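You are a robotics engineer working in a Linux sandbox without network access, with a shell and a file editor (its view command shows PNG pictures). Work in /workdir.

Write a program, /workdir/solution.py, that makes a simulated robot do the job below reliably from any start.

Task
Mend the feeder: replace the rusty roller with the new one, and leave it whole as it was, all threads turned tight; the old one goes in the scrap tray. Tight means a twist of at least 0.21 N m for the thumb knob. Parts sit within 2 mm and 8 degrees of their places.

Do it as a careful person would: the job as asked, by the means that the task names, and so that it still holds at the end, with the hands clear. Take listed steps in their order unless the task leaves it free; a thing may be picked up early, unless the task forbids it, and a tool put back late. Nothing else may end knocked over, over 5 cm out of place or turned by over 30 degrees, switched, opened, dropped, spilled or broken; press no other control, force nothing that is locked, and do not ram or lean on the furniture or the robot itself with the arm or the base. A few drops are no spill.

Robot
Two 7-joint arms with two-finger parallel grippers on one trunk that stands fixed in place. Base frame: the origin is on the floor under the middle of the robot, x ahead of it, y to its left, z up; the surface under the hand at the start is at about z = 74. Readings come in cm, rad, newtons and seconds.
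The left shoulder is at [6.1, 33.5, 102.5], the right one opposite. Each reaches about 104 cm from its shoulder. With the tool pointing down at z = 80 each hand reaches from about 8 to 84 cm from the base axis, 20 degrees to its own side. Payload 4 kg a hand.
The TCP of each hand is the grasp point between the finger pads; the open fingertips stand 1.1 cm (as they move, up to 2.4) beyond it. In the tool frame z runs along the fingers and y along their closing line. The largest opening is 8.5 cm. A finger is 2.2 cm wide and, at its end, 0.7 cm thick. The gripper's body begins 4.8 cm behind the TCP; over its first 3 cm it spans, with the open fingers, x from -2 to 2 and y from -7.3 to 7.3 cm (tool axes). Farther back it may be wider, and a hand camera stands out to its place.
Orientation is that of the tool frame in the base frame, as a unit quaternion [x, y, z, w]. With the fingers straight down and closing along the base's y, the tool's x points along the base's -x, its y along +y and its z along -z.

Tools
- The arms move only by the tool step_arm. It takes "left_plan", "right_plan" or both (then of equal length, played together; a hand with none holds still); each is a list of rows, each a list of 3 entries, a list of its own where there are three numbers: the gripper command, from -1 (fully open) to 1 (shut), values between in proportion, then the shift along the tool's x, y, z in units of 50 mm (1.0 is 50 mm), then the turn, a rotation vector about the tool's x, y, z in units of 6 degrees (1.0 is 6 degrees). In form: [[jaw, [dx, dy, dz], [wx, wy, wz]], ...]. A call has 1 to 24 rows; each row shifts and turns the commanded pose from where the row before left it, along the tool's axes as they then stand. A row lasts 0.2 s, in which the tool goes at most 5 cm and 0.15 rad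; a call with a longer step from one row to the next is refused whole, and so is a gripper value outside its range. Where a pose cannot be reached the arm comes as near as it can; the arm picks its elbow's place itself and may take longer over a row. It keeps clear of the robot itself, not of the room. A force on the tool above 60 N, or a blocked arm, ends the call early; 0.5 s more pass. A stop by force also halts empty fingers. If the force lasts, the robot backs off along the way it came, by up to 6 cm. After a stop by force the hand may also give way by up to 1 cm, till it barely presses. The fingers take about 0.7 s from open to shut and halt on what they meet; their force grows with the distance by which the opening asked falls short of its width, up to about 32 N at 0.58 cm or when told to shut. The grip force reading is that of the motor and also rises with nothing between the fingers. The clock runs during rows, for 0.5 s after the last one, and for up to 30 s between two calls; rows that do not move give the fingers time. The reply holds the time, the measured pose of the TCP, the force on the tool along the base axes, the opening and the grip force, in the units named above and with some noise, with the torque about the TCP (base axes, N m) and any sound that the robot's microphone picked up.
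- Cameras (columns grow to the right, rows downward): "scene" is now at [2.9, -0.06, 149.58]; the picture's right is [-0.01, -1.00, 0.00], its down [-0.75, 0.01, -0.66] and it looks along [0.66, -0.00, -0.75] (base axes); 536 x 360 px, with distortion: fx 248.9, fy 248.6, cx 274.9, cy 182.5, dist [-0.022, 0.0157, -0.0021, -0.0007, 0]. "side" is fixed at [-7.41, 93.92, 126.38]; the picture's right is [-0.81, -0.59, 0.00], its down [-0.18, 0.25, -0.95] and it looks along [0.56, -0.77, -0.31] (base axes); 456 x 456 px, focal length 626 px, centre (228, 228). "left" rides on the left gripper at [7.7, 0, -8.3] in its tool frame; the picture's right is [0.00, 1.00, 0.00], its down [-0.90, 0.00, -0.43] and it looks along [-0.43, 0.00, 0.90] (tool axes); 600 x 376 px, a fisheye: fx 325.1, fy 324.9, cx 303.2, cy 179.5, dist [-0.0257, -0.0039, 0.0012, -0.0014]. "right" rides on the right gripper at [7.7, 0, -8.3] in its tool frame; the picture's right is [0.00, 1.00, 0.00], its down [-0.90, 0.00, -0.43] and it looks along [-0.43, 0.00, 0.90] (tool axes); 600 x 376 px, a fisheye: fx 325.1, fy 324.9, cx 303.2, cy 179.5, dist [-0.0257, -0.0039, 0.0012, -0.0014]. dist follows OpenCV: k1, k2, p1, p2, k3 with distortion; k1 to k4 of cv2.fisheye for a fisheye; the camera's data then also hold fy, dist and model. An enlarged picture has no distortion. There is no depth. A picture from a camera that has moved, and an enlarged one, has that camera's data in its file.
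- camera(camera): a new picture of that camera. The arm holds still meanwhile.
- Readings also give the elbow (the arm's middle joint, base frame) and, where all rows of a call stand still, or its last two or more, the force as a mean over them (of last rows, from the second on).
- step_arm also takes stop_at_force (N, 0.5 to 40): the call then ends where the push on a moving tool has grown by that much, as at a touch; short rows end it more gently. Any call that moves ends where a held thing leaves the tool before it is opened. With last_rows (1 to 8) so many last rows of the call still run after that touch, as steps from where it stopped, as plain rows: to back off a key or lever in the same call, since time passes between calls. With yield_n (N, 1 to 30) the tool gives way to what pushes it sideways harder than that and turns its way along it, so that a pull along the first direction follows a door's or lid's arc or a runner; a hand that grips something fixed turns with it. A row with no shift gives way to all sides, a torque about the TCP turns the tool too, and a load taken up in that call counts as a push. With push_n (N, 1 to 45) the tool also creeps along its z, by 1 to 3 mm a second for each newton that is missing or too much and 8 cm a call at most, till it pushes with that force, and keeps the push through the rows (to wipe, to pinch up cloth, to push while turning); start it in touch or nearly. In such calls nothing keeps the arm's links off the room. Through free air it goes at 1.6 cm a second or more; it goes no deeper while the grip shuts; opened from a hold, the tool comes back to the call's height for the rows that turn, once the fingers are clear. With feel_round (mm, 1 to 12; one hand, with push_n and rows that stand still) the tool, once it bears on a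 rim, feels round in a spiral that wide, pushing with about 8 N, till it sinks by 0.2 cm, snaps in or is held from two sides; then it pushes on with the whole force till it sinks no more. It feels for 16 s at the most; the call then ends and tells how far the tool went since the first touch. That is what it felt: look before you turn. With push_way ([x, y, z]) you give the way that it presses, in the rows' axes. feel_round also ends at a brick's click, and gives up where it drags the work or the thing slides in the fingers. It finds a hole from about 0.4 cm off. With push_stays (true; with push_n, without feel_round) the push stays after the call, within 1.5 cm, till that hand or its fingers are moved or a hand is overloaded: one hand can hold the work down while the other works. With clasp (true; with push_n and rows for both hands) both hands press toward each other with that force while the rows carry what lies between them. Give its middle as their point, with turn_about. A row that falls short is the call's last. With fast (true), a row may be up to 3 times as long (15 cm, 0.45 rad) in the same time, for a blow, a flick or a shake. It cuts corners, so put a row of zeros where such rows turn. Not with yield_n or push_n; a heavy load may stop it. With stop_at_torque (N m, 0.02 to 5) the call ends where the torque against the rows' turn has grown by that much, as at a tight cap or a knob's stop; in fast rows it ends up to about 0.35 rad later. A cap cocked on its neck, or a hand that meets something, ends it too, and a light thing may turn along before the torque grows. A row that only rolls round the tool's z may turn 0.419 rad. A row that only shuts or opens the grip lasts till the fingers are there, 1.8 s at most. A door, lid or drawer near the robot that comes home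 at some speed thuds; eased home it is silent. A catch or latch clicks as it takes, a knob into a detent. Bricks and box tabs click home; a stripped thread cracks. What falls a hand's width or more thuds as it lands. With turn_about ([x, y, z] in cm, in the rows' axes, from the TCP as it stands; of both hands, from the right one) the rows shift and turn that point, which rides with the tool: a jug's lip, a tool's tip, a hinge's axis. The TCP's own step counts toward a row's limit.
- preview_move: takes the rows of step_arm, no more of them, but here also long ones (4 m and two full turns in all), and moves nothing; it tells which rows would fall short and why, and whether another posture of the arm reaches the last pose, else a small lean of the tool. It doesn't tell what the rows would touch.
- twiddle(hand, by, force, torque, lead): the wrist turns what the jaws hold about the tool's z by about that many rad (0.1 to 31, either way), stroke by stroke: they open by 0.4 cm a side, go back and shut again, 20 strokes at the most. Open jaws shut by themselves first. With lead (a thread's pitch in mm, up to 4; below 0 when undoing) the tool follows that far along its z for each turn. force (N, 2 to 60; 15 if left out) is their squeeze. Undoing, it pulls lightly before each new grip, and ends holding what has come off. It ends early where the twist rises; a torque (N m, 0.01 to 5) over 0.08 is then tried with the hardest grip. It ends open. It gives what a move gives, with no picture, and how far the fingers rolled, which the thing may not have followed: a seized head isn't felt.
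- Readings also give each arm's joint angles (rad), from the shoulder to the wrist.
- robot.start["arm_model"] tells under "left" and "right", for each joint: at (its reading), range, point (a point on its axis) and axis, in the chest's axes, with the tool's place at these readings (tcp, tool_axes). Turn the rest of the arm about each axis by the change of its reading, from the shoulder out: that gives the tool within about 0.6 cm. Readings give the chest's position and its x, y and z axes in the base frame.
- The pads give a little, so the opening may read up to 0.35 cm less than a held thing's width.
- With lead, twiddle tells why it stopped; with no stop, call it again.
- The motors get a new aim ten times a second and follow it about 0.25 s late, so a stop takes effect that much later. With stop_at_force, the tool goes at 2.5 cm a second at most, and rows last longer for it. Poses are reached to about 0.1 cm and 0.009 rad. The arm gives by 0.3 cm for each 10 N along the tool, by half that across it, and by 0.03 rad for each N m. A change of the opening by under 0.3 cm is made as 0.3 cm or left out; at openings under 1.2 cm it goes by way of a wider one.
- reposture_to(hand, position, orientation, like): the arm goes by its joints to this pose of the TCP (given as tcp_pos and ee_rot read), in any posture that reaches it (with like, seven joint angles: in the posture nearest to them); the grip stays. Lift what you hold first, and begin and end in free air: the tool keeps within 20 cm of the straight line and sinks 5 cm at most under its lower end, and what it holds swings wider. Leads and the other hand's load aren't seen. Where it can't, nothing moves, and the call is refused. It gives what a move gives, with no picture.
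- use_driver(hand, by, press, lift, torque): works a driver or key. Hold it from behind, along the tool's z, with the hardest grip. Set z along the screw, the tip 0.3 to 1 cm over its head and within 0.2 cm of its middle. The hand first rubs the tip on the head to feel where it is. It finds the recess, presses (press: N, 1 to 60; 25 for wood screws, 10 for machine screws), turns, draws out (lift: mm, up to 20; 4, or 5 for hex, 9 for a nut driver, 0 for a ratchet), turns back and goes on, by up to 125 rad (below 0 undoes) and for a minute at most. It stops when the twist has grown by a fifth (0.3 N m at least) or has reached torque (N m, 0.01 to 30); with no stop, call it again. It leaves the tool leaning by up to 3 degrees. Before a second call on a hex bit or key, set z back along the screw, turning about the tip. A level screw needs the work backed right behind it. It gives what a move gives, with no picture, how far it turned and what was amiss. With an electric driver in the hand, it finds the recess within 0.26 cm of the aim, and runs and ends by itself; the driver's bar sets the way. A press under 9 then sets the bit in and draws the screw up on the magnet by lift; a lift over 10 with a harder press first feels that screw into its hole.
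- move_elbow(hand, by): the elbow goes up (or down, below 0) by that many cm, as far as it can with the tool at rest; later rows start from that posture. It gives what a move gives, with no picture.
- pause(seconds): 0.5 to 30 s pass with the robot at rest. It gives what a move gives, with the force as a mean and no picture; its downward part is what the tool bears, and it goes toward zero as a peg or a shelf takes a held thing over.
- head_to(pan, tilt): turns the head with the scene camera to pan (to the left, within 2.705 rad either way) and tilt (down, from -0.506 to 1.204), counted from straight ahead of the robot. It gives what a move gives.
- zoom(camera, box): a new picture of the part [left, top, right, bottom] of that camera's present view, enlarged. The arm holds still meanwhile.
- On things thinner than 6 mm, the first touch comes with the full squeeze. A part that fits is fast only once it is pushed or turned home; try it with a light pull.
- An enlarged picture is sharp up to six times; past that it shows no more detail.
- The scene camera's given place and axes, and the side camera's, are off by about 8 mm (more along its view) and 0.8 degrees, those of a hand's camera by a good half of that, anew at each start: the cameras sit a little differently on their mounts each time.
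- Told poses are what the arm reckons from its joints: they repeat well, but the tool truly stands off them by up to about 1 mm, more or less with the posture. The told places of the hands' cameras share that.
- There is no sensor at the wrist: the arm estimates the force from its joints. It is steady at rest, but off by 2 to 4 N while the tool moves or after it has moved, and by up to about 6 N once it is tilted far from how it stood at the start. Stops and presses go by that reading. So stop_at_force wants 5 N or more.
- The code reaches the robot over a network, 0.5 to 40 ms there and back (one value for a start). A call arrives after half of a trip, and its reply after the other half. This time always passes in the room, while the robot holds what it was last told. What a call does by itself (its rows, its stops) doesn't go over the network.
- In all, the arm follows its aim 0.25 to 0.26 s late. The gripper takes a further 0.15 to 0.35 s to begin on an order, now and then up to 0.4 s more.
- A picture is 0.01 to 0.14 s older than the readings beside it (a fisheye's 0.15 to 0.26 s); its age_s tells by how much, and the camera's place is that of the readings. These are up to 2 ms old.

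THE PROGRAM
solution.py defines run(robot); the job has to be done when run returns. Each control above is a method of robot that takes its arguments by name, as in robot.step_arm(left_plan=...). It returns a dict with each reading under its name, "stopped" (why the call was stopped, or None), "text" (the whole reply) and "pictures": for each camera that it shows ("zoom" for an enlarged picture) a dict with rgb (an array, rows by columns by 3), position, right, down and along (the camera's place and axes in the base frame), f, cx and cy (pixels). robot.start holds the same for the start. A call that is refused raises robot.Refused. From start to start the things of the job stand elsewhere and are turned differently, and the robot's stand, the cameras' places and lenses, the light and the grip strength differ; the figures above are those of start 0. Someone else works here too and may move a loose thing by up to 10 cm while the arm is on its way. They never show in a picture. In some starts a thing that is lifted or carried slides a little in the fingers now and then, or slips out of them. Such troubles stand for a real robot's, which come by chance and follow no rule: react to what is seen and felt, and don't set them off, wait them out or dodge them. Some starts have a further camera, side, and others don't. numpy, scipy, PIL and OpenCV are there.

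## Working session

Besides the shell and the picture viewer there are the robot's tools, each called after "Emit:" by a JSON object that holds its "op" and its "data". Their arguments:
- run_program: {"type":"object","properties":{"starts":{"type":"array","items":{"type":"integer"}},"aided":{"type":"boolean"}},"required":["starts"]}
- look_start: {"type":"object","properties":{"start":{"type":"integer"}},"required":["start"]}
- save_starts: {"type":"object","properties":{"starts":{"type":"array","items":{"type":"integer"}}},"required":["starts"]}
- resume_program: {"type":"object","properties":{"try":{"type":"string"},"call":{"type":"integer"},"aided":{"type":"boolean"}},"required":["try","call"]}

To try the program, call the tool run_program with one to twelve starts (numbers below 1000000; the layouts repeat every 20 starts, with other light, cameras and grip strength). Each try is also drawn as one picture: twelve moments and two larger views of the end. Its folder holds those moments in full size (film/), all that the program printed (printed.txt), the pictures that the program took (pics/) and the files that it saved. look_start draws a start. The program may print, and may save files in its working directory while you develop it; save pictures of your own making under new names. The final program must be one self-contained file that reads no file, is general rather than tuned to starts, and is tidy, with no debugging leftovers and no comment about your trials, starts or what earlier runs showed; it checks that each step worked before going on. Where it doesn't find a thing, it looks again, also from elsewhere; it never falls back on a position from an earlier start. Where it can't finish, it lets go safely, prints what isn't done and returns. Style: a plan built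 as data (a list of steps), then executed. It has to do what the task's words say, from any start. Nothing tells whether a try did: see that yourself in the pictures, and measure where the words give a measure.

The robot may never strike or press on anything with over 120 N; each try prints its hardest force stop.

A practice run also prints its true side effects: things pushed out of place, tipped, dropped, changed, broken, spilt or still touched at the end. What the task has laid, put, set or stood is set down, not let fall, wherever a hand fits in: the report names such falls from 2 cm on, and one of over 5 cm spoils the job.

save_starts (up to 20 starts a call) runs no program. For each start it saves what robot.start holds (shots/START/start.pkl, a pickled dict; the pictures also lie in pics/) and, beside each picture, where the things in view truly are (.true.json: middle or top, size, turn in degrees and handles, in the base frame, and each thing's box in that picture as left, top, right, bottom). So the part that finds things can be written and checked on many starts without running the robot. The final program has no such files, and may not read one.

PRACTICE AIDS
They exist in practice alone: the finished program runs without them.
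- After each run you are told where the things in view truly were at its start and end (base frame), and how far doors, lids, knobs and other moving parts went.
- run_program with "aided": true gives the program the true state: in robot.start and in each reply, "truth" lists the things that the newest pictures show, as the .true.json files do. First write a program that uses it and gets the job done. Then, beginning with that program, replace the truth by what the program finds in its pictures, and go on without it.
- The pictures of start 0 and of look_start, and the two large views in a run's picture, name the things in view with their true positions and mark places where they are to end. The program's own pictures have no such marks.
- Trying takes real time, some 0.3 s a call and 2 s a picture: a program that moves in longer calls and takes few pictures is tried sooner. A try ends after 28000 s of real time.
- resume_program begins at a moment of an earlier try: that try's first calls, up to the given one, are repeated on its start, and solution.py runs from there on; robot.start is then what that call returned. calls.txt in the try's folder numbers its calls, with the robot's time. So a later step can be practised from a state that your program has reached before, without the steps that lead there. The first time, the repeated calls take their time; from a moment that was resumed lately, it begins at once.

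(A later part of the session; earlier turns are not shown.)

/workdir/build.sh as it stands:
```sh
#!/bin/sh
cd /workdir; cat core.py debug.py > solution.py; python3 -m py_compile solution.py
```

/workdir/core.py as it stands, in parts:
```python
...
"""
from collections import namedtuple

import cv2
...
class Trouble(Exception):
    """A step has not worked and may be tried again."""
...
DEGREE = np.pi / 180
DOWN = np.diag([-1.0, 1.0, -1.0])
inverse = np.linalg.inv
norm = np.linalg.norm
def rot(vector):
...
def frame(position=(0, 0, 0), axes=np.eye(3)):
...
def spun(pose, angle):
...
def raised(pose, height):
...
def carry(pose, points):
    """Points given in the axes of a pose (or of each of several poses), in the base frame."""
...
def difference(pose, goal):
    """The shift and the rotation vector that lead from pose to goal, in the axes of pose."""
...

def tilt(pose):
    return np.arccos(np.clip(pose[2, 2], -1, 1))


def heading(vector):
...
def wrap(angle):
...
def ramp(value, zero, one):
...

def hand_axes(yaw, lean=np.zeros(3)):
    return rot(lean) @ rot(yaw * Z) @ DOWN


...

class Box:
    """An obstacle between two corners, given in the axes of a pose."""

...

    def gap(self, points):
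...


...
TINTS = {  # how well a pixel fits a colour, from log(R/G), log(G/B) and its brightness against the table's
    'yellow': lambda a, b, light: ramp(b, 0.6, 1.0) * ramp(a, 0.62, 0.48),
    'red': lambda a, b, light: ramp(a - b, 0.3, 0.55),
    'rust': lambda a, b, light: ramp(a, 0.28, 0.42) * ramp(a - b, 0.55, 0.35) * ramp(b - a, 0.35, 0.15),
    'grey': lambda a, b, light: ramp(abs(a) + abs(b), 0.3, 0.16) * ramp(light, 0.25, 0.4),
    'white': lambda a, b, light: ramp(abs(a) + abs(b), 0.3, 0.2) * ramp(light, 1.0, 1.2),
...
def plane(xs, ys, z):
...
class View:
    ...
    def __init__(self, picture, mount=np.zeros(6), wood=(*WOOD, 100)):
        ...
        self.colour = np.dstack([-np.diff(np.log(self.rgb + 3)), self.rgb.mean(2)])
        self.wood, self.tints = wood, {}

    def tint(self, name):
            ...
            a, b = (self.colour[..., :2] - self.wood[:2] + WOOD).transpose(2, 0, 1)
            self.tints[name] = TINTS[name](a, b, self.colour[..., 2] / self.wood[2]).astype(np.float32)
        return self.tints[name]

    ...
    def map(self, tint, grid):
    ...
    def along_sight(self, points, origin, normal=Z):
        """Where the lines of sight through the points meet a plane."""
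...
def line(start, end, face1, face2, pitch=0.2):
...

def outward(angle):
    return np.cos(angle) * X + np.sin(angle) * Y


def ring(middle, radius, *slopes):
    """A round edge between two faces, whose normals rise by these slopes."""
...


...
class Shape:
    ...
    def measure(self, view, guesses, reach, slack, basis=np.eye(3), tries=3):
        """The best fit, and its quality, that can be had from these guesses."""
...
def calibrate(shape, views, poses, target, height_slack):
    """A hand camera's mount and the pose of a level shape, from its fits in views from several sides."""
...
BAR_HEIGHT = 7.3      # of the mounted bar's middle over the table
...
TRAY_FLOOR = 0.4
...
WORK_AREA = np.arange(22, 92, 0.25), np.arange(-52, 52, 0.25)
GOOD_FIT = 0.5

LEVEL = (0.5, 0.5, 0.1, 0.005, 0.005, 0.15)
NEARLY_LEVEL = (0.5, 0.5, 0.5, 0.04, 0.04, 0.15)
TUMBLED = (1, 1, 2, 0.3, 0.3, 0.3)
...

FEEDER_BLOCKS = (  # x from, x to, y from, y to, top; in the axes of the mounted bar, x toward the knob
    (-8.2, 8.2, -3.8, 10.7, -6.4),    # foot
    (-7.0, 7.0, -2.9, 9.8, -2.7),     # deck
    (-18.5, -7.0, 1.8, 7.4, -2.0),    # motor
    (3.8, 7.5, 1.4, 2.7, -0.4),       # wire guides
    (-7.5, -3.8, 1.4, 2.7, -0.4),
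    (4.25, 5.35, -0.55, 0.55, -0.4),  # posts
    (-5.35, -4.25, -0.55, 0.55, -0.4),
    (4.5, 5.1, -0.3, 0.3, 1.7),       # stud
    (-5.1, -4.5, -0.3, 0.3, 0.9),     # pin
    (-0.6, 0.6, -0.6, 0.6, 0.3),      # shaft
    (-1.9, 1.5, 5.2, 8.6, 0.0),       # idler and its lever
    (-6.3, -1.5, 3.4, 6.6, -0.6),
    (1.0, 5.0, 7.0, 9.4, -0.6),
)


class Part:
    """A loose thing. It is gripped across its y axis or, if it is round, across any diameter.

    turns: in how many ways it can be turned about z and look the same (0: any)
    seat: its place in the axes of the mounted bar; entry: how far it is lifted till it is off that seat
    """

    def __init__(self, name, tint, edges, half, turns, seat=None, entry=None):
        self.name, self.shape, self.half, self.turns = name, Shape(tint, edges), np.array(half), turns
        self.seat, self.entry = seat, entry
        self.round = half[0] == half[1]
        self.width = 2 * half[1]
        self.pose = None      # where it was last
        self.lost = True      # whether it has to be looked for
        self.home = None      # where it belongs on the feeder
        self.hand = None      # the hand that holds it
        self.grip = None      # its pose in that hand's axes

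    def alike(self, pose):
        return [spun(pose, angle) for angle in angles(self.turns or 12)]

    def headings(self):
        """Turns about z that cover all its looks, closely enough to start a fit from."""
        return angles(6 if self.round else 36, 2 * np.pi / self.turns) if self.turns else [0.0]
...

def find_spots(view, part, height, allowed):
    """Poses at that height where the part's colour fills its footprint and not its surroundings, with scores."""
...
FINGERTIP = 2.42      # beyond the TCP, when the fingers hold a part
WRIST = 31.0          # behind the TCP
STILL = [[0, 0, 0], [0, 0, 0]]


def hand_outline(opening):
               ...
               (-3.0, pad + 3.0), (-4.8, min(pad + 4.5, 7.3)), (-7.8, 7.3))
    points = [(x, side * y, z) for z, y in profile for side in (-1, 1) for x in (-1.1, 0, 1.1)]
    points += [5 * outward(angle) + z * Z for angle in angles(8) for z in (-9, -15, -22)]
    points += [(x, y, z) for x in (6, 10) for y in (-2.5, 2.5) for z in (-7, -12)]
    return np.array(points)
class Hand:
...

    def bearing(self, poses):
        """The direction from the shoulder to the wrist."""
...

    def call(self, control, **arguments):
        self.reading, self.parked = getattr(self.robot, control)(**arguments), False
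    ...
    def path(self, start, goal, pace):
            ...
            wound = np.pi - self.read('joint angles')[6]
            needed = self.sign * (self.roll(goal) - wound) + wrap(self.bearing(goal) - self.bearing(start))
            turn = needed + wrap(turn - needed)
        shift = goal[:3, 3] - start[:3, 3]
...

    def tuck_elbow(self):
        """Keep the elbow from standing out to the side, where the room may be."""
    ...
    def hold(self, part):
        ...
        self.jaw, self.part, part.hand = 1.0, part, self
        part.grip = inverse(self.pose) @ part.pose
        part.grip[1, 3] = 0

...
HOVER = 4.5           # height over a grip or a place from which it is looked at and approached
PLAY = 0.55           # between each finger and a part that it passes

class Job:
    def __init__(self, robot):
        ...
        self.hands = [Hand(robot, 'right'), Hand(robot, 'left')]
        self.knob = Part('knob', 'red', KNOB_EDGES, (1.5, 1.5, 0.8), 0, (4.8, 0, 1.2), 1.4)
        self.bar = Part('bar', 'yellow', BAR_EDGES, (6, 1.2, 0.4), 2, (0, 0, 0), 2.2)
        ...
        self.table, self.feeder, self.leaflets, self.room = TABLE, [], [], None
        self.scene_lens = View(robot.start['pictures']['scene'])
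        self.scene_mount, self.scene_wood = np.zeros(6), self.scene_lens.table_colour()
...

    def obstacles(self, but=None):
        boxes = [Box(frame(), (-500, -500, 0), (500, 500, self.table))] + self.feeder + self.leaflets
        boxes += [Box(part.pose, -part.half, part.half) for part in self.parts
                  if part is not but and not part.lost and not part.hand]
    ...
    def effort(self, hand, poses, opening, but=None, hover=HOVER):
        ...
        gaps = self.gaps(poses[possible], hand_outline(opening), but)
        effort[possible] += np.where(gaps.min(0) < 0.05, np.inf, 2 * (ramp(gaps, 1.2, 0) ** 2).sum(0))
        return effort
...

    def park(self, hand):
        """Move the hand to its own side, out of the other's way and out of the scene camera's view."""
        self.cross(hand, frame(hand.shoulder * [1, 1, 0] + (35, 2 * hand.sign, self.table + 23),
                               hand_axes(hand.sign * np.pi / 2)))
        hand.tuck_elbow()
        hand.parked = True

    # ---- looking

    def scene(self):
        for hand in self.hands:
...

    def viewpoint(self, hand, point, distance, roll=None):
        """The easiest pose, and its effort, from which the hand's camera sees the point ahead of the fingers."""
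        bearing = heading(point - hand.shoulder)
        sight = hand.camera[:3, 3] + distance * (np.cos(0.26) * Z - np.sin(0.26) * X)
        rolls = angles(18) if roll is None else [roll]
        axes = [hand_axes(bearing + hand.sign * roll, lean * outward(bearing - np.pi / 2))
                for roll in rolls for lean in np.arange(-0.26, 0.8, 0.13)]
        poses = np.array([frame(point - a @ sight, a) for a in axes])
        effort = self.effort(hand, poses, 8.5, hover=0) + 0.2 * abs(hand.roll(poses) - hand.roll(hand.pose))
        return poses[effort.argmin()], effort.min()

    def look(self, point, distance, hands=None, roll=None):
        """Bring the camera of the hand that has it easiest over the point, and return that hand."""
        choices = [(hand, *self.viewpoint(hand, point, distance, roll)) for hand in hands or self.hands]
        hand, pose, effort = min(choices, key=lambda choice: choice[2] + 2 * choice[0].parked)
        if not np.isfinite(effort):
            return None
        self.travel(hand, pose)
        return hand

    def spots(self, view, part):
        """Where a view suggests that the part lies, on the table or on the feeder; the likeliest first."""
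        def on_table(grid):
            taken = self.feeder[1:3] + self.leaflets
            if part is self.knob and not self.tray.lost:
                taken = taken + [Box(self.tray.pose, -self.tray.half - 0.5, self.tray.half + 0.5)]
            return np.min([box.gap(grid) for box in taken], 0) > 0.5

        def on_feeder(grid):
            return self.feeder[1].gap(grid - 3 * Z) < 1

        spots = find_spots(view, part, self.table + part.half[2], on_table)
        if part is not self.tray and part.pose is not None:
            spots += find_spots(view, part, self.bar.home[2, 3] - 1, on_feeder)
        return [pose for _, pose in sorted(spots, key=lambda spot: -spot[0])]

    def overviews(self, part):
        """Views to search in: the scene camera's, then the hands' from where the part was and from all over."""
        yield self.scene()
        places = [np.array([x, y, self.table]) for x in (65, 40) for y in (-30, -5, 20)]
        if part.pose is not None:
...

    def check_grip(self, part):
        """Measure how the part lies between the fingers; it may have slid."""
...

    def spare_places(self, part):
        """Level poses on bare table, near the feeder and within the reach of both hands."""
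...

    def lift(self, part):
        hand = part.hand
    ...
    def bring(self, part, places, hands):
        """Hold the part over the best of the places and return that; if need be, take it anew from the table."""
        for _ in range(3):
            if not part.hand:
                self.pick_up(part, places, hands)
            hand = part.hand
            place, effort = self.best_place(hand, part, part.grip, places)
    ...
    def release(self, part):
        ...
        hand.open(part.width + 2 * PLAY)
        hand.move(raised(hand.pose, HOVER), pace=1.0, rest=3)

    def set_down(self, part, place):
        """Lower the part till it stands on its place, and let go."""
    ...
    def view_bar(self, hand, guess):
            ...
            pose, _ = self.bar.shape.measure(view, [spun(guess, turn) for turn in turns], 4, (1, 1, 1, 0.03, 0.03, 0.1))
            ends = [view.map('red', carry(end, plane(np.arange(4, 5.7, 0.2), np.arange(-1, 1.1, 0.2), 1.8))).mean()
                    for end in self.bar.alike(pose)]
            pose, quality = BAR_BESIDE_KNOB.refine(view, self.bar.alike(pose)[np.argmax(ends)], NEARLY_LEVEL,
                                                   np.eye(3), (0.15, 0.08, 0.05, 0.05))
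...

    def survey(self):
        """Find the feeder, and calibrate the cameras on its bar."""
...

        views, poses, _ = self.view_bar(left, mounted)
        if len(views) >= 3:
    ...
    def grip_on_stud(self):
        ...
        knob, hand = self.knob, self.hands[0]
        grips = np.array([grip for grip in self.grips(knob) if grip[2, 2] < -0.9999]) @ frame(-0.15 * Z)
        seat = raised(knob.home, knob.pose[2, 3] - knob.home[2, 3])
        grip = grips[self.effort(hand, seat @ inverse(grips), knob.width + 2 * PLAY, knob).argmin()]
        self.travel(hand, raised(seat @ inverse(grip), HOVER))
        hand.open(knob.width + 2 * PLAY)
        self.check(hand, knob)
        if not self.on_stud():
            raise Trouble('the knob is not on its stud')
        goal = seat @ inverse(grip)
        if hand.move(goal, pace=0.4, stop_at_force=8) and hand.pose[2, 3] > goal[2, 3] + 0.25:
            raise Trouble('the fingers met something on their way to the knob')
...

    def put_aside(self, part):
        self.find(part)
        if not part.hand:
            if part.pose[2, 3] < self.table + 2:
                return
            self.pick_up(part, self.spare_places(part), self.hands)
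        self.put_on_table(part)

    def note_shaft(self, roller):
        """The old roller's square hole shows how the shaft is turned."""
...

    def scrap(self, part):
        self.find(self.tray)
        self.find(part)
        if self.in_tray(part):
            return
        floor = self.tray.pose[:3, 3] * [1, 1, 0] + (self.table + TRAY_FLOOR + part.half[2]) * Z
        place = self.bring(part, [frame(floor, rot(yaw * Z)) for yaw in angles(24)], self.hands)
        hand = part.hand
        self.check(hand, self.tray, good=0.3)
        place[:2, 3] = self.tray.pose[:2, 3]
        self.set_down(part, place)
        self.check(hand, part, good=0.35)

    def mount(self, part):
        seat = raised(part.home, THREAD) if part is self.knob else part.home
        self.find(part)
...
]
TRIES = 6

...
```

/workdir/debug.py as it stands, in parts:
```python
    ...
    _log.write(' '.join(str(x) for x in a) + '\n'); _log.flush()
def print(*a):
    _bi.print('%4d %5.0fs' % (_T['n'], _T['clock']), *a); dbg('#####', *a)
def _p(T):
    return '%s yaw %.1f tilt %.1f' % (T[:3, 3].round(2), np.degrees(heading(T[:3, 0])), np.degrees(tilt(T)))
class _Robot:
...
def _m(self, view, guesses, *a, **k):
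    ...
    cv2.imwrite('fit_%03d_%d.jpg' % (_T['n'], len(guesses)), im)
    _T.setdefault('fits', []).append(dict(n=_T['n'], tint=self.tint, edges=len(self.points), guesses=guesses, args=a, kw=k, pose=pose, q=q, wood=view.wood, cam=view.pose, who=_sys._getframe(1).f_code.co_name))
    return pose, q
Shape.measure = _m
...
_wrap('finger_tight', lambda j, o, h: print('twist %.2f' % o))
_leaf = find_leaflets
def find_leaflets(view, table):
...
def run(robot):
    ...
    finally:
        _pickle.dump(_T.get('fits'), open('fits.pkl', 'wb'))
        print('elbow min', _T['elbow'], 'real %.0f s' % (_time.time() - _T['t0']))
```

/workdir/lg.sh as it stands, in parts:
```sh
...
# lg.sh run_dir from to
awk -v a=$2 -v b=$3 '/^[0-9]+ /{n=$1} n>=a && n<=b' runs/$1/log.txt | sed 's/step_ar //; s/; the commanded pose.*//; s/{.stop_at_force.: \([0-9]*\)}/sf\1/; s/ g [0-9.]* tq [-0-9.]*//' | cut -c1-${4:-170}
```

View /workdir/v/a.png

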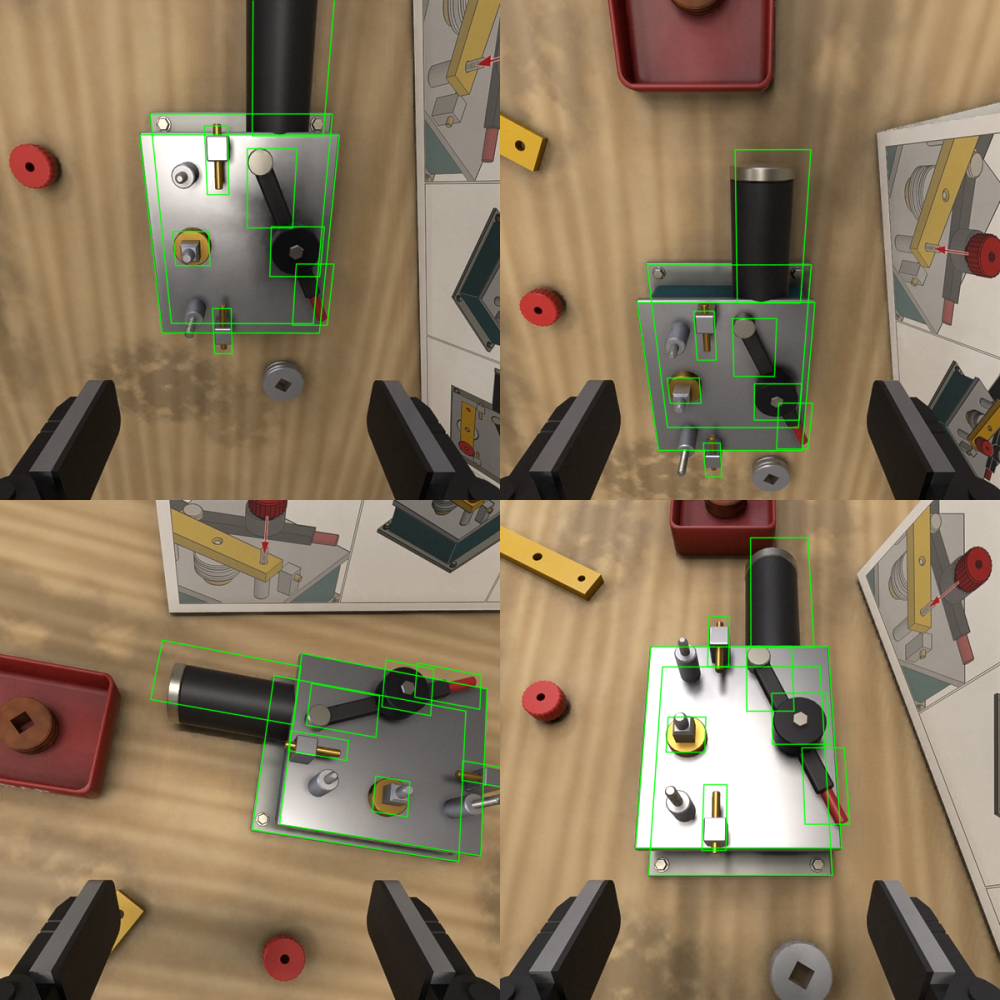

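```bash
cd /workdir && cp core.py dev/core_v1.py && python3 - <<'E'
import re
s = open('core.py').read()
def rep(a, b, n=1):
    global s
    assert s.count(a) == n, (s.count(a), a)
    s = s.replace(a, b)

# ---- geometry
rep('''def tilt(pose):
    return np.arccos(np.clip(pose[2, 2], -1, 1))
''', '''def flipped(pose):
    return pose @ np.diag([1.0, -1.0, -1.0, 1.0])


def tilt(poses):
    return np.arccos(np.clip(poses[..., 2, 2], -1, 1))
''')
rep('''def hand_axes(yaw, lean=np.zeros(3)):''', '''def outward(angle):
    return np.multiply.outer(np.cos(angle), X) + np.multiply.outer(np.sin(angle), Y)


def hand_axes(yaw, lean=np.zeros(3)):''')
rep('''def outward(angle):
    return np.cos(angle) * X + np.sin(angle) * Y


def ring(''', '''def ring(''')
rep('''class Box:
''', '''def backed(tool, distance):
    """The tool drawn back, as straight up as goes without a shift along the fingers' closing line."""
    way = Z - tool[2, 1] * tool[:3, 1]
    return frame(distance * way / way[2]) @ tool


class Box:
''')

# ---- view
rep('''        self.wood, self.tints = wood, {}
''', '''        self.wood, self.tints, self.wanted = wood, {}, 1.0

    def changes_since(self, earlier):
        """The view without what looked the same in an earlier picture from the same place."""
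        view = copy.copy(self)
        change = abs(np.log((self.rgb + 10) / (earlier.rgb + 10))).max(2)
        view.tints, view.wanted = {}, ramp(change, 0.06, 0.15)
        return view
''')
rep('''            self.tints[name] = TINTS[name](a, b, self.colour[..., 2] / self.wood[2]).astype(np.float32)
''', '''            self.tints[name] = np.float32(TINTS[name](a, b, self.colour[..., 2] / self.wood[2]) * self.wanted)
''')
rep('''from collections import namedtuple
''', '''import copy
from collections import namedtuple
''')

# ---- things
a = s.index('FEEDER_BLOCKS = ('); b = s.index('def find_spots(')
s = s[:a] + '''FEEDER_BLOCKS = (  # x from, x to, y from, y to, top; in the axes of the mounted bar, x toward the knob
    (-8.4, 8.4, -3.1, 9.8, -6.8),     # foot
    (-7.05, 7.05, -2.9, 9.5, -2.7),   # deck
    (-16.8, -7.0, 4.1, 8.5, -2.7),    # motor
    (3.8, 7.5, 1.4, 2.7, -0.4),       # wire guides
    (-7.5, -3.8, 1.4, 2.7, -0.4),
    (4.25, 5.35, -0.55, 0.55, -0.4),  # posts
    (-5.35, -4.25, -0.55, 0.55, -0.4),
    (4.5, 5.1, -0.3, 0.3, 1.7),       # stud
    (-5.1, -4.5, -0.3, 0.3, 0.9),     # pin
    (-0.6, 0.6, -0.6, 0.6, 0.2),      # shaft and its collar
    (-1.2, 1.2, -1.2, 1.2, -1.9),
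    (-1.9, 1.4, 5.3, 8.6, -0.3),      # idler and its lever
    (-6.3, -1.5, 3.8, 6.8, -1.7),
    (1.0, 5.8, 7.2, 9.8, -1.7),
)


class Part:
    """A loose thing. It is gripped across its y axis or, if it is round, across any diameter.

    turns: in how many ways it can be turned about z and look the same (0: any)
    seat: its place in the axes of the mounted bar; entry: how far it is lifted till it is off that seat
    """

    def __init__(self, name, tint, edges, half, turns, seat=None, entry=None, two_faced=True):
        self.name, self.shape, self.half, self.turns = name, Shape(tint, edges), np.array(half), turns
        self.seat, self.entry, self.two_faced = seat, entry, two_faced
        self.round = half[0] == half[1]
        self.width = 2 * half[1]
        self.pose = None      # where it was last
        self.lost = True      # whether it has to be looked for
        self.scene = None     # the scene when it was last looked for
        self.home = None      # where it belongs on the feeder
        self.hand = None      # the hand that holds it
        self.grip = None      # its pose in that hand's axes

    def alike(self, pose):
        return [spun(pose, angle) for angle in angles(self.turns or 12)]

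    def headings(self):
        """Turns about z that cover all its looks, closely enough to start a fit from."""
        return angles(6 if self.round else 36, 2 * np.pi / self.turns) if self.turns else [0.0]

    def tumbles(self):
        """Axes that cover all the ways in which it may have fallen, as closely."""
        tilts = np.arange(0, np.pi / 2 if self.two_faced else np.pi, 0.31)
        return [rot(angle * outward(way)) @ rot(yaw * Z) for angle in tilts
                for way in angles(1 + int(18 * np.sin(angle))) for yaw in self.headings()[::2]]

    def outline(self):
        return self.shape.points[::max(1, len(self.shape.points) // 40)]

    def underside(self, poses):
        return carry(poses, self.shape.points)[..., 2].min(-1)

    def grips(self):
        """Its possible poses in the tool's axes, and what each costs.

        The best has the fingers on its middle, with their tips just short of its underside.
        """
        shifts = [(x, 0, z) for x in ((0,) if self.round else (0, -2.4, 2.4, -4.2, 4.2))
                  for z in (0, 0.2, 0.45) if z < self.half[2]]
        tools = []
        for lean in np.arange(-6, 7) * 0.13:
            height = 0.17 + (1.1 - 0.8 * abs(lean)) * abs(np.sin(lean)) - self.half[2]
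            tool = frame(height * Z, rot(lean * Y) @ DOWN) @ frame((0.8 * lean, 0, -FINGERTIP))
            tools += [(frame(shift) @ tool, 0.6 * abs(shift[0]) + 5 * shift[2]) for shift in shifts]
        if self.round:
            tools += [(frame(axes=rot(lean * Y) @ DOWN) @ frame((0.7 - FINGERTIP) * Z), 1.5)
                      for lean in (-1.56, -1.3, -1.04, 1.04, 1.3, 1.56)]
        grips = [(spun(face, yaw), cost) for tool, cost in tools for face in (inverse(tool), flipped(inverse(tool)))
                 for yaw in angles(24 if self.round else 2)]
        return map(np.array, zip(*grips))

    def face_up(self, grip):
        """If its two faces are alike, the one toward the hand counts as the upper."""
        return flipped(grip) if self.two_faced and grip[2, 2] > 0 else grip

    def is_at(self, place, within=0.15):
        """Whether it sits at that place, as far as its shape can tell."""
        if self.lost or self.hand:
            return False
        shift, turn = min((difference(pose, self.pose) for pose in self.alike(place)), key=lambda d: norm(d[1]))
        return norm(shift) < within and norm(turn[:3 if self.turns else 2]) < 6 * DEGREE


''' + s[b:]

# ---- hand
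rep('''WRIST = 31.0          # behind the TCP
''', '''WRIST = 31.0          # behind the TCP
UPPER_ARM, FOREARM = 42.1, 31.4
''')
rep('''    points = [(x, side * y, z) for z, y in profile for side in (-1, 1) for x in (-1.1, 0, 1.1)]
    points += [5 * outward(angle) + z * Z for angle in angles(8) for z in (-9, -15, -22)]
''', '''    points = [(x, side * y, z) for z, y in profile for side in (-1, 1) for x in (-1.1, -0.55, 0, 0.55, 1.1)]
    points += [5 * outward(angle) + z * Z for angle in angles(8) for z in (-9, -15, -22, -WRIST)]
''')
a = s.index('    def bearing(self, poses):'); b = s.index('    def call(self, control')
s = s[:a] + '''    def arm(self, poses):
        """From the shoulder to the wrist."""
        return poses[..., :3, 3] - WRIST * poses[..., :3, 2] - self.shoulder

    def forearm(self, poses):
        """With the elbow up: the direction of the forearm and the one under it, in the tool's axes."""
        arm = self.arm(poses)
        stretch, out = norm(arm, axis=-1, keepdims=True), outward(heading(arm))
        fold = np.arccos(np.clip((stretch ** 2 + FOREARM ** 2 - UPPER_ARM ** 2) / (2 * stretch * FOREARM), -1, 1))
        slope = np.arcsin(arm[..., 2:] / stretch) - fold
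        return [np.einsum('...i,...ij->...j', out * np.cos(angle) + Z * np.sin(angle), poses[..., :3, :3])
                for angle in (slope, slope - np.pi / 2)]

    def roll(self, poses):
        """How far the last joint is wound; it runs from just over 0 to just under a full turn."""
        return self.sign * heading(-self.forearm(poses)[0]) % (2 * np.pi)

    def strain(self, poses):
        """How awkward each pose is for the arm; infinite where it is out of reach."""
        arm, (ahead, under), roll = self.arm(poses), self.forearm(poses), self.roll(poses)
        excess = np.array([(norm(arm, axis=1) - 66) / 3, (32 - norm(arm[:, :2], axis=1)) / 5,
                           (self.sign * arm[:, 1] - 2) / 3, (0.55 - under[:, 2]) / 0.15, (-0.2 - ahead[:, 2]) / 0.1,
                           (abs(roll - np.pi) - 2.6) / 0.17, (np.pi - tilt(poses)) / 0.5,
                           abs(poses[:, 2, 1]) / 0.3]).clip(0)
        return np.where(excess.max(0) > 2, np.inf, (excess ** 2).sum(0) + 0.05 * (roll - 1.3) ** 2)

''' + s[b:]
rep('''            needed = self.sign * (self.roll(goal) - wound) + wrap(self.bearing(goal) - self.bearing(start))
''', '''            needed = self.sign * (self.roll(goal) - wound) + wrap(heading(self.arm(goal)) - heading(self.arm(start)))
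''')
rep('''    def tuck_elbow(self):''', '''    def unwind(self, goal):
        """Go to a goal in free air by the joints, into the posture with the elbow up."""
        like = [-self.sign * heading(self.arm(goal)), 0.3, 0, 1.7, 0, 1.1, np.pi - self.roll(goal)]
        if self.call('reposture_to', hand=self.side, position=list(goal[:3, 3]), like=like,
                     orientation=list(Rotation.from_matrix(goal[:3, :3]).as_quat())):
            raise Trouble(f'the {self.side} arm was stopped on its way')

    def tuck_elbow(self):''')
rep('''        part.grip = inverse(self.pose) @ part.pose
''', '''        part.grip = part.face_up(inverse(self.pose) @ part.pose)
''')

# ---- job
rep("(1.5, 1.5, 0.8), 0, (4.8, 0, 1.2), 1.4)", "(1.5, 1.5, 0.8), 0, (4.8, 0, 1.2), 1.4, two_faced=False)")
rep("PLAY = 0.55 ", "PLAY = 0.5  ")
rep('''2 * (ramp(gaps, 1.2, 0) ** 2).sum(0))''', '''2 * (ramp(gaps[1:], 1.2, 0) ** 2).sum(0))''')
rep('''    def obstacles(self, but=None):
''', '''    def obstacles(self, but=None):
        """The table, and then all that is known to stand on it."""
''')
a = s.index('    def park(self, hand):'); b = s.index('    # ---- looking')
s = s[:a] + '''    def park(self, hand):
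        """Move the hand to its own side, out of the other's way and out of the scene camera's view."""
        goal = frame(hand.shoulder * [1, 1, 0] + (38, 2 * hand.sign, self.table + 23), hand_axes(hand.sign * np.pi / 2))
        if hand.pose[2, 3] < goal[2, 3] + 4 or hand.pose[0, 3] > 56:
            self.cross(hand, goal)
        if norm(hand.pose[:3, 3] - goal[:3, 3]) > 1 or norm(hand.read('joint angles')[2:5:2]) > 1:
            hand.unwind(goal)
        hand.parked = True

''' + s[b:]

a = s.index('    def viewpoint(self'); b = s.index('    def check_grip(self')
s = s[:a] + '''    def viewpoint(self, hand, point, distance, roll=None):
        """The easiest pose, and its effort, from which the hand's camera sees the point ahead of the fingers."""
        bearing = heading(point - hand.shoulder)
        sight = hand.camera[:3, 3] + distance * (np.cos(0.26) * Z - np.sin(0.26) * X)
        rolls = angles(18) if roll is None else [roll]
        axes = [hand_axes(bearing + hand.sign * roll, lean * outward(bearing - np.pi / 2))
                for roll in rolls for lean in np.arange(-0.39, 0.8, 0.13)]
        poses = np.array([frame(point - a @ sight, a) for a in axes])
        effort = self.effort(hand, poses, 8.5, hover=0) + 0.2 * abs(hand.roll(poses) - hand.roll(hand.pose))
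        return poses[effort.argmin()], effort.min()

    def look(self, point, distance, hands=None, roll=None):
        """Bring the camera of the hand that has it easiest over the point, and return that hand."""
        choices = [(hand, *self.viewpoint(hand, point, distance, roll)) for hand in hands or self.hands]
        hand, pose, effort = min(choices, key=lambda choice: choice[2] + 2 * choice[0].parked)
        if not np.isfinite(effort):
            return None
        self.travel(hand, pose)
        return hand

    def spots(self, view, part):
        """Where a view suggests that the part lies, on the table or on the feeder; the likeliest first."""
        def on_table(grid):
            taken = self.feeder[1:3] + self.leaflets
            if part is self.knob and not self.tray.lost:
                taken = taken + [Box(self.tray.pose, -self.tray.half - 0.5, self.tray.half + 0.5)]
            return np.min([box.gap(grid) for box in taken], 0) > 0.3

        def on_feeder(grid):
            return np.minimum(*(box.gap(grid - 3 * Z) for box in self.feeder[1:3])) < 1

        spots = find_spots(view, part, self.table + part.half[2], on_table)
        if part is not self.tray and part.pose is not None:
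            spots += find_spots(view, part, self.bar.home[2, 3] - 1.8, on_feeder)
        return [pose for _, pose in sorted(spots, key=lambda spot: -spot[0])]

    def overviews(self, part):
        """Views to search in: the scene camera's, then the hands' from where the part was and from all over."""
        earlier, part.scene = part.scene, self.scene()
        if earlier and earlier.rgb.shape == part.scene.rgb.shape:
            yield part.scene.changes_since(earlier)
        yield part.scene
        places = [np.array([x, y, self.table]) for x in (65, 40) for y in (-30, -5, 20)]
        if part.pose is not None:
            places.insert(0, part.pose[:3, 3])
        for place in places:
            hand = self.look(place, 30)
            if hand:
                yield hand.picture()

    def recognise(self, part, view, place):
        """The part's pose in a close view of a place, and the quality of that fit."""
        fits = []
        if place[2] < self.table + 2:
            level = [frame(place, rot(yaw * Z)) for yaw in part.headings()]
            fits.append(part.shape.measure(view, level, 4, LEVEL))
        if part is not self.tray and not (fits and fits[0][1] > SURE_FIT):
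            fallen = [frame(raised_place, axes) for raised_place in (place, place + 2 * Z) for axes in part.tumbles()]
            pose, _ = part.shape.measure(view, fallen, 4, TUMBLED, tries=12)
            turns = [spun(pose, angle) for angle in (part.headings() if part.round else [0])]
            pose, quality = part.shape.measure(view, turns, 0.5, TUMBLED, tries=6)
            fits.append((pose, quality - 0.05))
        return max(fits, key=lambda fit: fit[1])

    def note(self, part, view, pose):
        """Take a fit as the part's pose; nothing lies lower than the table."""
        sunk = max(0, self.table - part.underside(pose))
        if part.pose is not None:
            pose = min(part.alike(pose), key=lambda alike: norm(difference(alike, part.pose)[1]))
        part.pose, part.lost = frame(view.along_sight(pose[:3, 3], pose[:3, 3] + sunk * Z), pose[:3, :3]), False

    def find(self, part):
        """Look for a part whose place is not known, at each likely spot from up to three sides."""
        if not part.lost:
            return
        tried = []
        for overview in self.overviews(part):
            for spot in self.spots(overview, part):
                place = spot[:3, 3]
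                if any(norm(place - other) < 1.5 for other in tried):
                    continue
                tried.append(place)
                for _ in range(3):
                    hand = self.look(place, 16 + 1.5 * part.half[0], roll=next(self.rolls))
                    if hand:
                        view = hand.zoom(place, part.half[0] + 4)
                        pose, quality = self.recognise(part, view, place)
                        if quality > GOOD_FIT:
                            return self.note(part, view, pose)
        raise Trouble(f'the {part.name} was not found')

    def check(self, hand, part, good=GOOD_FIT):
        """Measure a part that should be in front of the hand's camera."""
        view = hand.zoom(part.pose[:3, 3], part.half[0] + 2)
        resting = tilt(part.pose) < 0.03 and abs(part.pose[2, 3] - part.half[2] - self.table) < 0.25
        guesses = [spun(part.pose, angle) for angle in ((0, -0.1, 0.1) if part.turns else (0,))]
        pose, quality = part.shape.measure(view, guesses, 1.2, LEVEL if resting else NEARLY_LEVEL)
        if quality < good:
            part.lost = True
            raise Trouble(f'the {part.name} is not where it was')
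        self.note(part, view, pose)

''' + s[b:]
rep('''GOOD_FIT = 0.5
''', '''GOOD_FIT, SURE_FIT = 0.5, 0.7
''')
rep('''        self.scene_lens = View''', '''        self.rolls = itertools.cycle((1.3, 3.4, 0.5, 2.3, 4.6))
        self.scene_lens = View''')
rep('import copy\n', 'import copy\nimport itertools\n')

a = s.index('    def spare_places(self'); b = s.index('    def lift(self')
s = s[:a] + '''    def spare_places(self, part, tilts=(0, 0.45, 0.9, 1.5, 1.8)):
        """Poses on bare table, near the feeder and within the reach of both hands.

        From a tilted one the part falls level, or it stays on its side and can be taken anew.
        """
        grid = plane(*WORK_AREA, self.table)
        room = self.room.copy()
        for other in self.parts + [self.tray]:
            if other is not part and other.pose is not None and not other.hand:
                room = np.minimum(room, norm(grid - other.pose[:3, 3], axis=-1) - other.half[0])
        stretch = [norm(grid - hand.shoulder + WRIST * Z, axis=-1) for hand in self.hands]
        cost = (norm(grid - self.bar.home[:3, 3], axis=-1) + 4 * (part.half[0] + 7 - room).clip(0)
                + 3 * (stretch[0] - 58).clip(0) + 3 * (42 - stretch[0]).clip(0)
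                + (3 if part is self.rusty else 0.5) * (stretch[1] - 62).clip(0))
        place = grid[np.unravel_index(cost.argmin(), cost.shape)]
        poses = np.array([frame(place, rot(angle * outward(way)) @ rot(yaw * Z))
                          for angle in tilts for way in angles(24 if angle else 1) for yaw in angles(12)])
        poses[:, 2, 3] += self.table - part.underside(poses)
        return poses

    def best_place(self, hand, part, grip, places):
        """The easiest and most level of the places for a part held like this, and the effort that it takes."""
        places = np.array(places)
        effort = self.effort(hand, places @ inverse(grip), part.width + 2 * PLAY, part) + 12 * tilt(places)
        return places[effort.argmin()], effort.min()

    def best_grip(self, part, places, hands):
        """The hand and grip with which the part is best taken to one of the places, if there is one."""
        (grips, costs), best = part.grips(), (np.inf, None, None)
        for hand in hands:
            taking = costs + self.effort(hand, part.pose @ inverse(grips), part.width + 2 * PLAY, part)
            for i in np.argsort(taking)[:150]:
                if taking[i] < best[0]:
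                    placing = self.best_place(hand, part, part.face_up(grips[i]), places)[1]
                    best = min(best, (taking[i] + placing + 2 * hand.parked, hand, grips[i]), key=lambda way: way[0])
        return best[1:]

    def reach_round(self, hand, part, grip):
        """Bring the open fingers round the part, after a last look at it."""
        self.travel(hand, backed(part.pose @ inverse(grip), HOVER))
        hand.open(part.width + 2 * PLAY)
        self.check(hand, part)
        goal = part.pose @ inverse(grip)
        hand.move(backed(goal, 2.2), pace=1.0)
        if hand.move(goal, pace=0.35, stop_at_force=8) and hand.pose[2, 3] > goal[2, 3] + 0.25:
            part.lost = True
            raise Trouble(f'the fingers met something on their way to the {part.name}')

''' + s[b:]
rep('''        for _ in range(3):
            if not part.hand:
                self.pick_up(part, places, hands)
''', '''        for _ in range(4):
            if not part.hand:
                self.pick_up(part, places, hands)
''')
rep('''        hand.move(raised(hand.pose, HOVER), pace=1.0, rest=3)

    def set_down''', '''        hand.move(backed(hand.pose, HOVER), pace=1.0, rest=3)

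    def set_down''')

rep('''            ends = [view.map('red', carry(end, plane(np.arange(4, 5.7, 0.2), np.arange(-1, 1.1, 0.2), 1.8))).mean()
                    for end in self.bar.alike(pose)]
''', '''            ends = [view.map('red', carry(end, plane(np.arange(4, 5.7, 0.2), np.arange(-1, 1.1, 0.2), 1.8))).mean()
                    for end in self.bar.alike(pose)]
''')
a = s.index('    def survey(self):'); b = s.index('        views, poses, _ = self.view_bar(left')
s = s[:a] + '''    def find_feeder(self, hand):
        """Views of the bar on the feeder, its fits in them, and roughly its pose."""
        for overview in self.overviews(self.bar):
            for _, spot in find_spots(overview, self.bar, self.table + BAR_HEIGHT, lambda grid: True):
                views, poses, mounted = self.view_bar(hand, spot)
                if len(views) >= 3:
                    return views, poses, mounted
        raise Trouble('the feeder was not found')

    def survey(self):
        """Find the feeder, calibrate the cameras on its bar, and see where the table is bare."""
        right, left = self.hands
        for hand in self.hands:
            hand.open(8.5)
        scene = self.scene()
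        self.leaflets = find_leaflets(scene, self.table)
        views, poses, mounted = self.find_feeder(right)
        self.place_feeder(calibrate(BAR_BESIDE_KNOB, views, poses, mounted, 1.0)[1])
        felt = raised(self.bar.home, self.feel_knob(right))
        right.mount, mounted = calibrate(BAR_BESIDE_KNOB, views, poses, felt, 1e-3)
        self.place_feeder(mounted)

''' + s[b:]
rep('''        grips = np.array([grip for grip in self.grips(knob) if grip[2, 2] < -0.9999]) @ frame(-0.15 * Z)
        seat = raised(knob.home, knob.pose[2, 3] - knob.home[2, 3])
        grip = grips[self.effort(hand, seat @ inverse(grips), knob.width + 2 * PLAY, knob).argmin()]
        self.travel(hand, raised(seat @ inverse(grip), HOVER))
''', '''        place = (*knob.home[:2, 3], knob.pose[2, 3] - 0.48 + FINGERTIP)
        goals = np.array([frame(place, hand_axes(yaw)) for yaw in angles(24)])
        goal = goals[self.effort(hand, goals, knob.width + 2 * PLAY, knob).argmin()]
        self.travel(hand, raised(goal, HOVER))
''')
rep('''            raise Trouble('the knob is not on its stud')
        goal = seat @ inverse(grip)
''', '''            raise Trouble('the knob is not on its stud')
''')
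a = s.index('    def put_aside(self'); b = s.index('    def note_shaft(')
s = s[:a] + '''    def put_aside(self, part):
        self.find(part)
        place = self.bring(part, self.spare_places(part, tilts=[0]), self.hands)
        hand = part.hand
        self.set_down(part, place)
        self.check(hand, part)

''' + s[b:]
a = s.index('    def scrap(self'); b = s.index('    def mount(')
s = s[:a] + '''    def scrap(self, part):
        self.find(self.tray)
        self.find(part)
        floor = self.tray.pose[:3, 3] * [1, 1, 0] + (self.table + TRAY_FLOOR + part.half[2]) * Z
        places = [frame(floor, rot(yaw * Z)) for yaw in angles(24)]
        if self.in_tray(part) and self.best_grip(part, places, self.hands)[0] is None:
            return
        place = self.bring(part, places, self.hands)
        hand = part.hand
        self.check(hand, self.tray, good=0.3)
        place[:2, 3] = self.tray.pose[:2, 3]
        self.set_down(part, place)
        self.check(hand, part, good=0.35)

''' + s[b:]
rep("TRIES = 6", "TRIES = 8")
open('core.py', 'w').write(s)
E
python3 - <<'E'
import sys, time; sys.path[:0]=['/workdir']
from core import *
import pickle
class R: pass
r=R(); r.start=pickle.load(open('/workdir/shots/0/start.pkl','rb'))
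j=Job(r)
for h in j.hands:
    print(h.roll(h.pose), np.pi-h.read('joint angles')[6], h.strain(h.pose[None]))
for p in j.parts:
    t=time.time(); g,c=p.grips(); print(p.name, len(g), len(p.tumbles()), time.time()-t)
E
```

```text
0.21835662751239013 0.6645926535897932 [3.67385187]
0.4474856970848552 0.5285926535897931 [0.34285568]
knob 2160 122 0.018934965133666992
bar 520 1242 0.023030996322631836
rusty roller 2160 207 0.02020430564880371
new roller 2160 207 0.022461652755737305
```

```bash
cd /workdir && for f in $(grep -l "slipped" runs/*/log.txt); do echo $f; grep -B4 "slipped" $f | grep -v "^     \|zoom" | sed 's/step_ar //; s/; the commanded pose.*//; s/ F \[.*\] w/ w/; s/ g [0-9.]* tq [-0-9.]*//' | cut -c1-150; done
```

```text
runs/017_start21/log.txt
85 351s l 15  [57.49  4.54 86.48] yaw 48.1 [-5.4  4.6] w 0.0 j7 1.7 el 24 stopped in row 7 (left hand): the held thing left the tool
#####   the rusty roller has slipped out of the fingers
runs/017_start25/log.txt
86 356s l 15  [61.79 -2.49 86.62] yaw 135.6 [-10.4 -10.3] w 0.0 j7 0.4 el 16 stopped in row 6 (left hand): the held thing left the tool
#####   the rusty roller has slipped out of the fingers
runs/018_start28/log.txt
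75 343s l 7 {'stop_at_force': 8} [ 66.19 -10.42  81.97] yaw 105.3 [-22.5  -5.9] w 5.12 j7 0.9 el 17  
76 345s l 2  [ 66.11 -10.44  82.02] yaw 105.2 [-22.5  -6. ] w 3.96 j7 0.9 el 17  
77 347s l 6  [ 66.24 -10.47  84.36] yaw 105.2 [-22.6  -6.1] w 3.96 j7 0.9 el 17  
78 348s l 6  [ 66.17 -10.47  86.5 ] yaw 105.2 [-22.6  -6.1] w 2.88 j7 0.9 el 17 stopped in row 6 (left hand): the held thing left the tool
#####   the rusty roller has slipped out of the fingers
runs/018_start30/log.txt
104 385s r 13  [60.7  -6.52 87.95] yaw -99.1 [-0.5 -0.1] w 0.0 j7 0.8 el -23 stopped in row 7 (right hand): the held thing left the tool
#####   the new roller has slipped out of the fingers
runs/018_start39/log.txt
126 424s r 14  [47.18  7.71 84.67] yaw -37.7 [ 0.3 -0.2] w 0.0 j7 1.4 el -17 stopped in row 4 (right hand): the held thing left the tool
#####   the bar has slipped out of the fingers
--
137 447s r 7 {'stop_at_force': 8} [44.94  8.99 76.61] yaw -19.2 [-0.1 -0.1] w 3.48 j7 1.6 el -15  
138 449s r 2  [44.93  9.   76.61] yaw -19.2 [-0.  -0.1] w 2.41 j7 1.6 el -15  
139 450s r 6  [44.92  9.   78.91] yaw -19.2 [-0.  -0.1] w 2.41 j7 1.6 el -16  
140 452s r 6  [45.    9.   81.24] yaw -19.2 [-0.1  0.4] w 0.0 j7 1.6 el -16 stopped in row 5 (right hand): the held thing left the tool
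#####   the bar has slipped out of the fingers
```

```bash
cd /workdir && python3 - <<'E'
s = open('debug.py').read()
s = s.replace('''def print(*a):
    _bi.print('%4d %5.0fs' % (_T['n'], _T['clock']), *a); dbg('#####', *a)
''', '''def print(*a):
    if str(a[0]).startswith(('Not', 'The', 'elbow')): _bi.print('%4d %5.0fs' % (_T['n'], _T['clock']), *a)
    dbg('#####', *a)
''')
s = s.replace('''_leaf = find_leaflets''', '''def _rec(j, o, p, v, place):
    t = _T['truth'].get(_NAMES.get(p.name, p.name)); t = t[0] if t and t[1] == _T['n'] else None
    _T.setdefault('rec', []).append(dict(n=_T['n'], part=p.name, place=place, wood=v.wood, cam=v.pose, truth=t, out=o, home=j.bar.home))
    dbg('     REC', p.name, 'q %.2f' % o[1], _p(o[0]), '| true', t and (t['centre'], t['yaw'], t['tilt']))
_wrap('recognise', _rec)
_wrap('best_grip', lambda j, o, p, pl, h: dbg('     best_grip', len(pl), o[0] and (o[0].side, o[1][:3, 3].round(2), o[1][:3, 2].round(2))))
_leaf = find_leaflets''')
s = s.replace('''        _pickle.dump(_T.get('fits'), open('fits.pkl', 'wb'))
''', '''        _pickle.dump(_T.get('rec'), open('rec.pkl', 'wb'))
''')
s = s.replace('''    _T.setdefault('fits', []).append(dict(n=_T['n'], tint=self.tint, edges=len(self.points), guesses=guesses, args=a, kw=k, pose=pose, q=q, wood=view.wood, cam=view.pose, who=_sys._getframe(1).f_code.co_name))
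''', '')
open('debug.py', 'w').write(s)
open('drops.py', 'w').write('''

# ======== practice only: open the fingers in mid-carry, to exercise the recovery ========
attempt.__kwdefaults__['tries'] = 25
_D = {'rng': None, 'left': None, 'count': {}}
DROP_P, DROP_MAX, WILD = 0.8, 2, 0.5
_hold, _play = Hand.hold, Hand.play
def _h(self, part):
    _hold(self, part)
    if _D['rng'] is None: _D['rng'] = np.random.default_rng(int(self.robot.start['left_tcp_pos'][0] * 1000 + self.robot.start['pictures']['scene']['position'][0] * 1e5) + 7)
    key = (part.name, _T.get('step'))
    _D['left'] = None
    if _D['count'].get(key, 0) < DROP_MAX and _D['rng'].random() < DROP_P:
        _D['left'], _D['key'] = int(_D['rng'].integers(9, 24)), key
Hand.hold = _h
def _pl(self, steps, **options):
    if self.part is None or _D['left'] is None or options: return _play(self, steps, **options)
    if _D['left'] >= len(steps):
        _D['left'] -= len(steps); return _play(self, steps, **options)
    k, _D['left'] = _D['left'], None
    _D['count'][_D['key']] = _D['count'].get(_D['key'], 0) + 1
    rng, jaw = _D['rng'], 1 - (self.part.width + 1.6) / 4.25
    rows = [[1.0, *s] for s in steps[:k]]
    wild = rng.random() < WILD
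    if wild:
        if rows: self.reading = self.robot.step_arm(**{self.side + '_plan': rows})
        up = list(self.pose[2, :3] * 0.15); w = outward(rng.uniform(0, 6.3)) * rng.uniform(0.5, 1.3)
        rows = [[1.0, up, list(w)]] * 5 + [[jaw, *STILL]] * 4 + [[jaw, [0, 0, 0], list(-w)]] * 5
    else:
        rows += [[jaw, *s] for s in (list(steps[k:k + 3]) + [STILL] * 3)[:4]]
    for first in range(0, len(rows), 24): self.reading = self.robot.step_arm(**{self.side + '_plan': rows[first:first + 24]})
    dbg('##### FORCED DROP', self.part.name, 'wild' if wild else '', self.pose[:3, 3])
    return _play(self, [STILL] * 2)
Hand.play = _pl
_attempt = attempt
def attempt(job, action, *a, **k):
    _T['step'] = action.__name__
    return _attempt(job, action, *a, **k)
''')
open('build.sh', 'w').write('''#!/bin/sh
cd /workdir; cat core.py debug.py $@ > solution.py; python3 -m py_compile solution.py
''')
E
./build.sh
```

```text
(no output)
```

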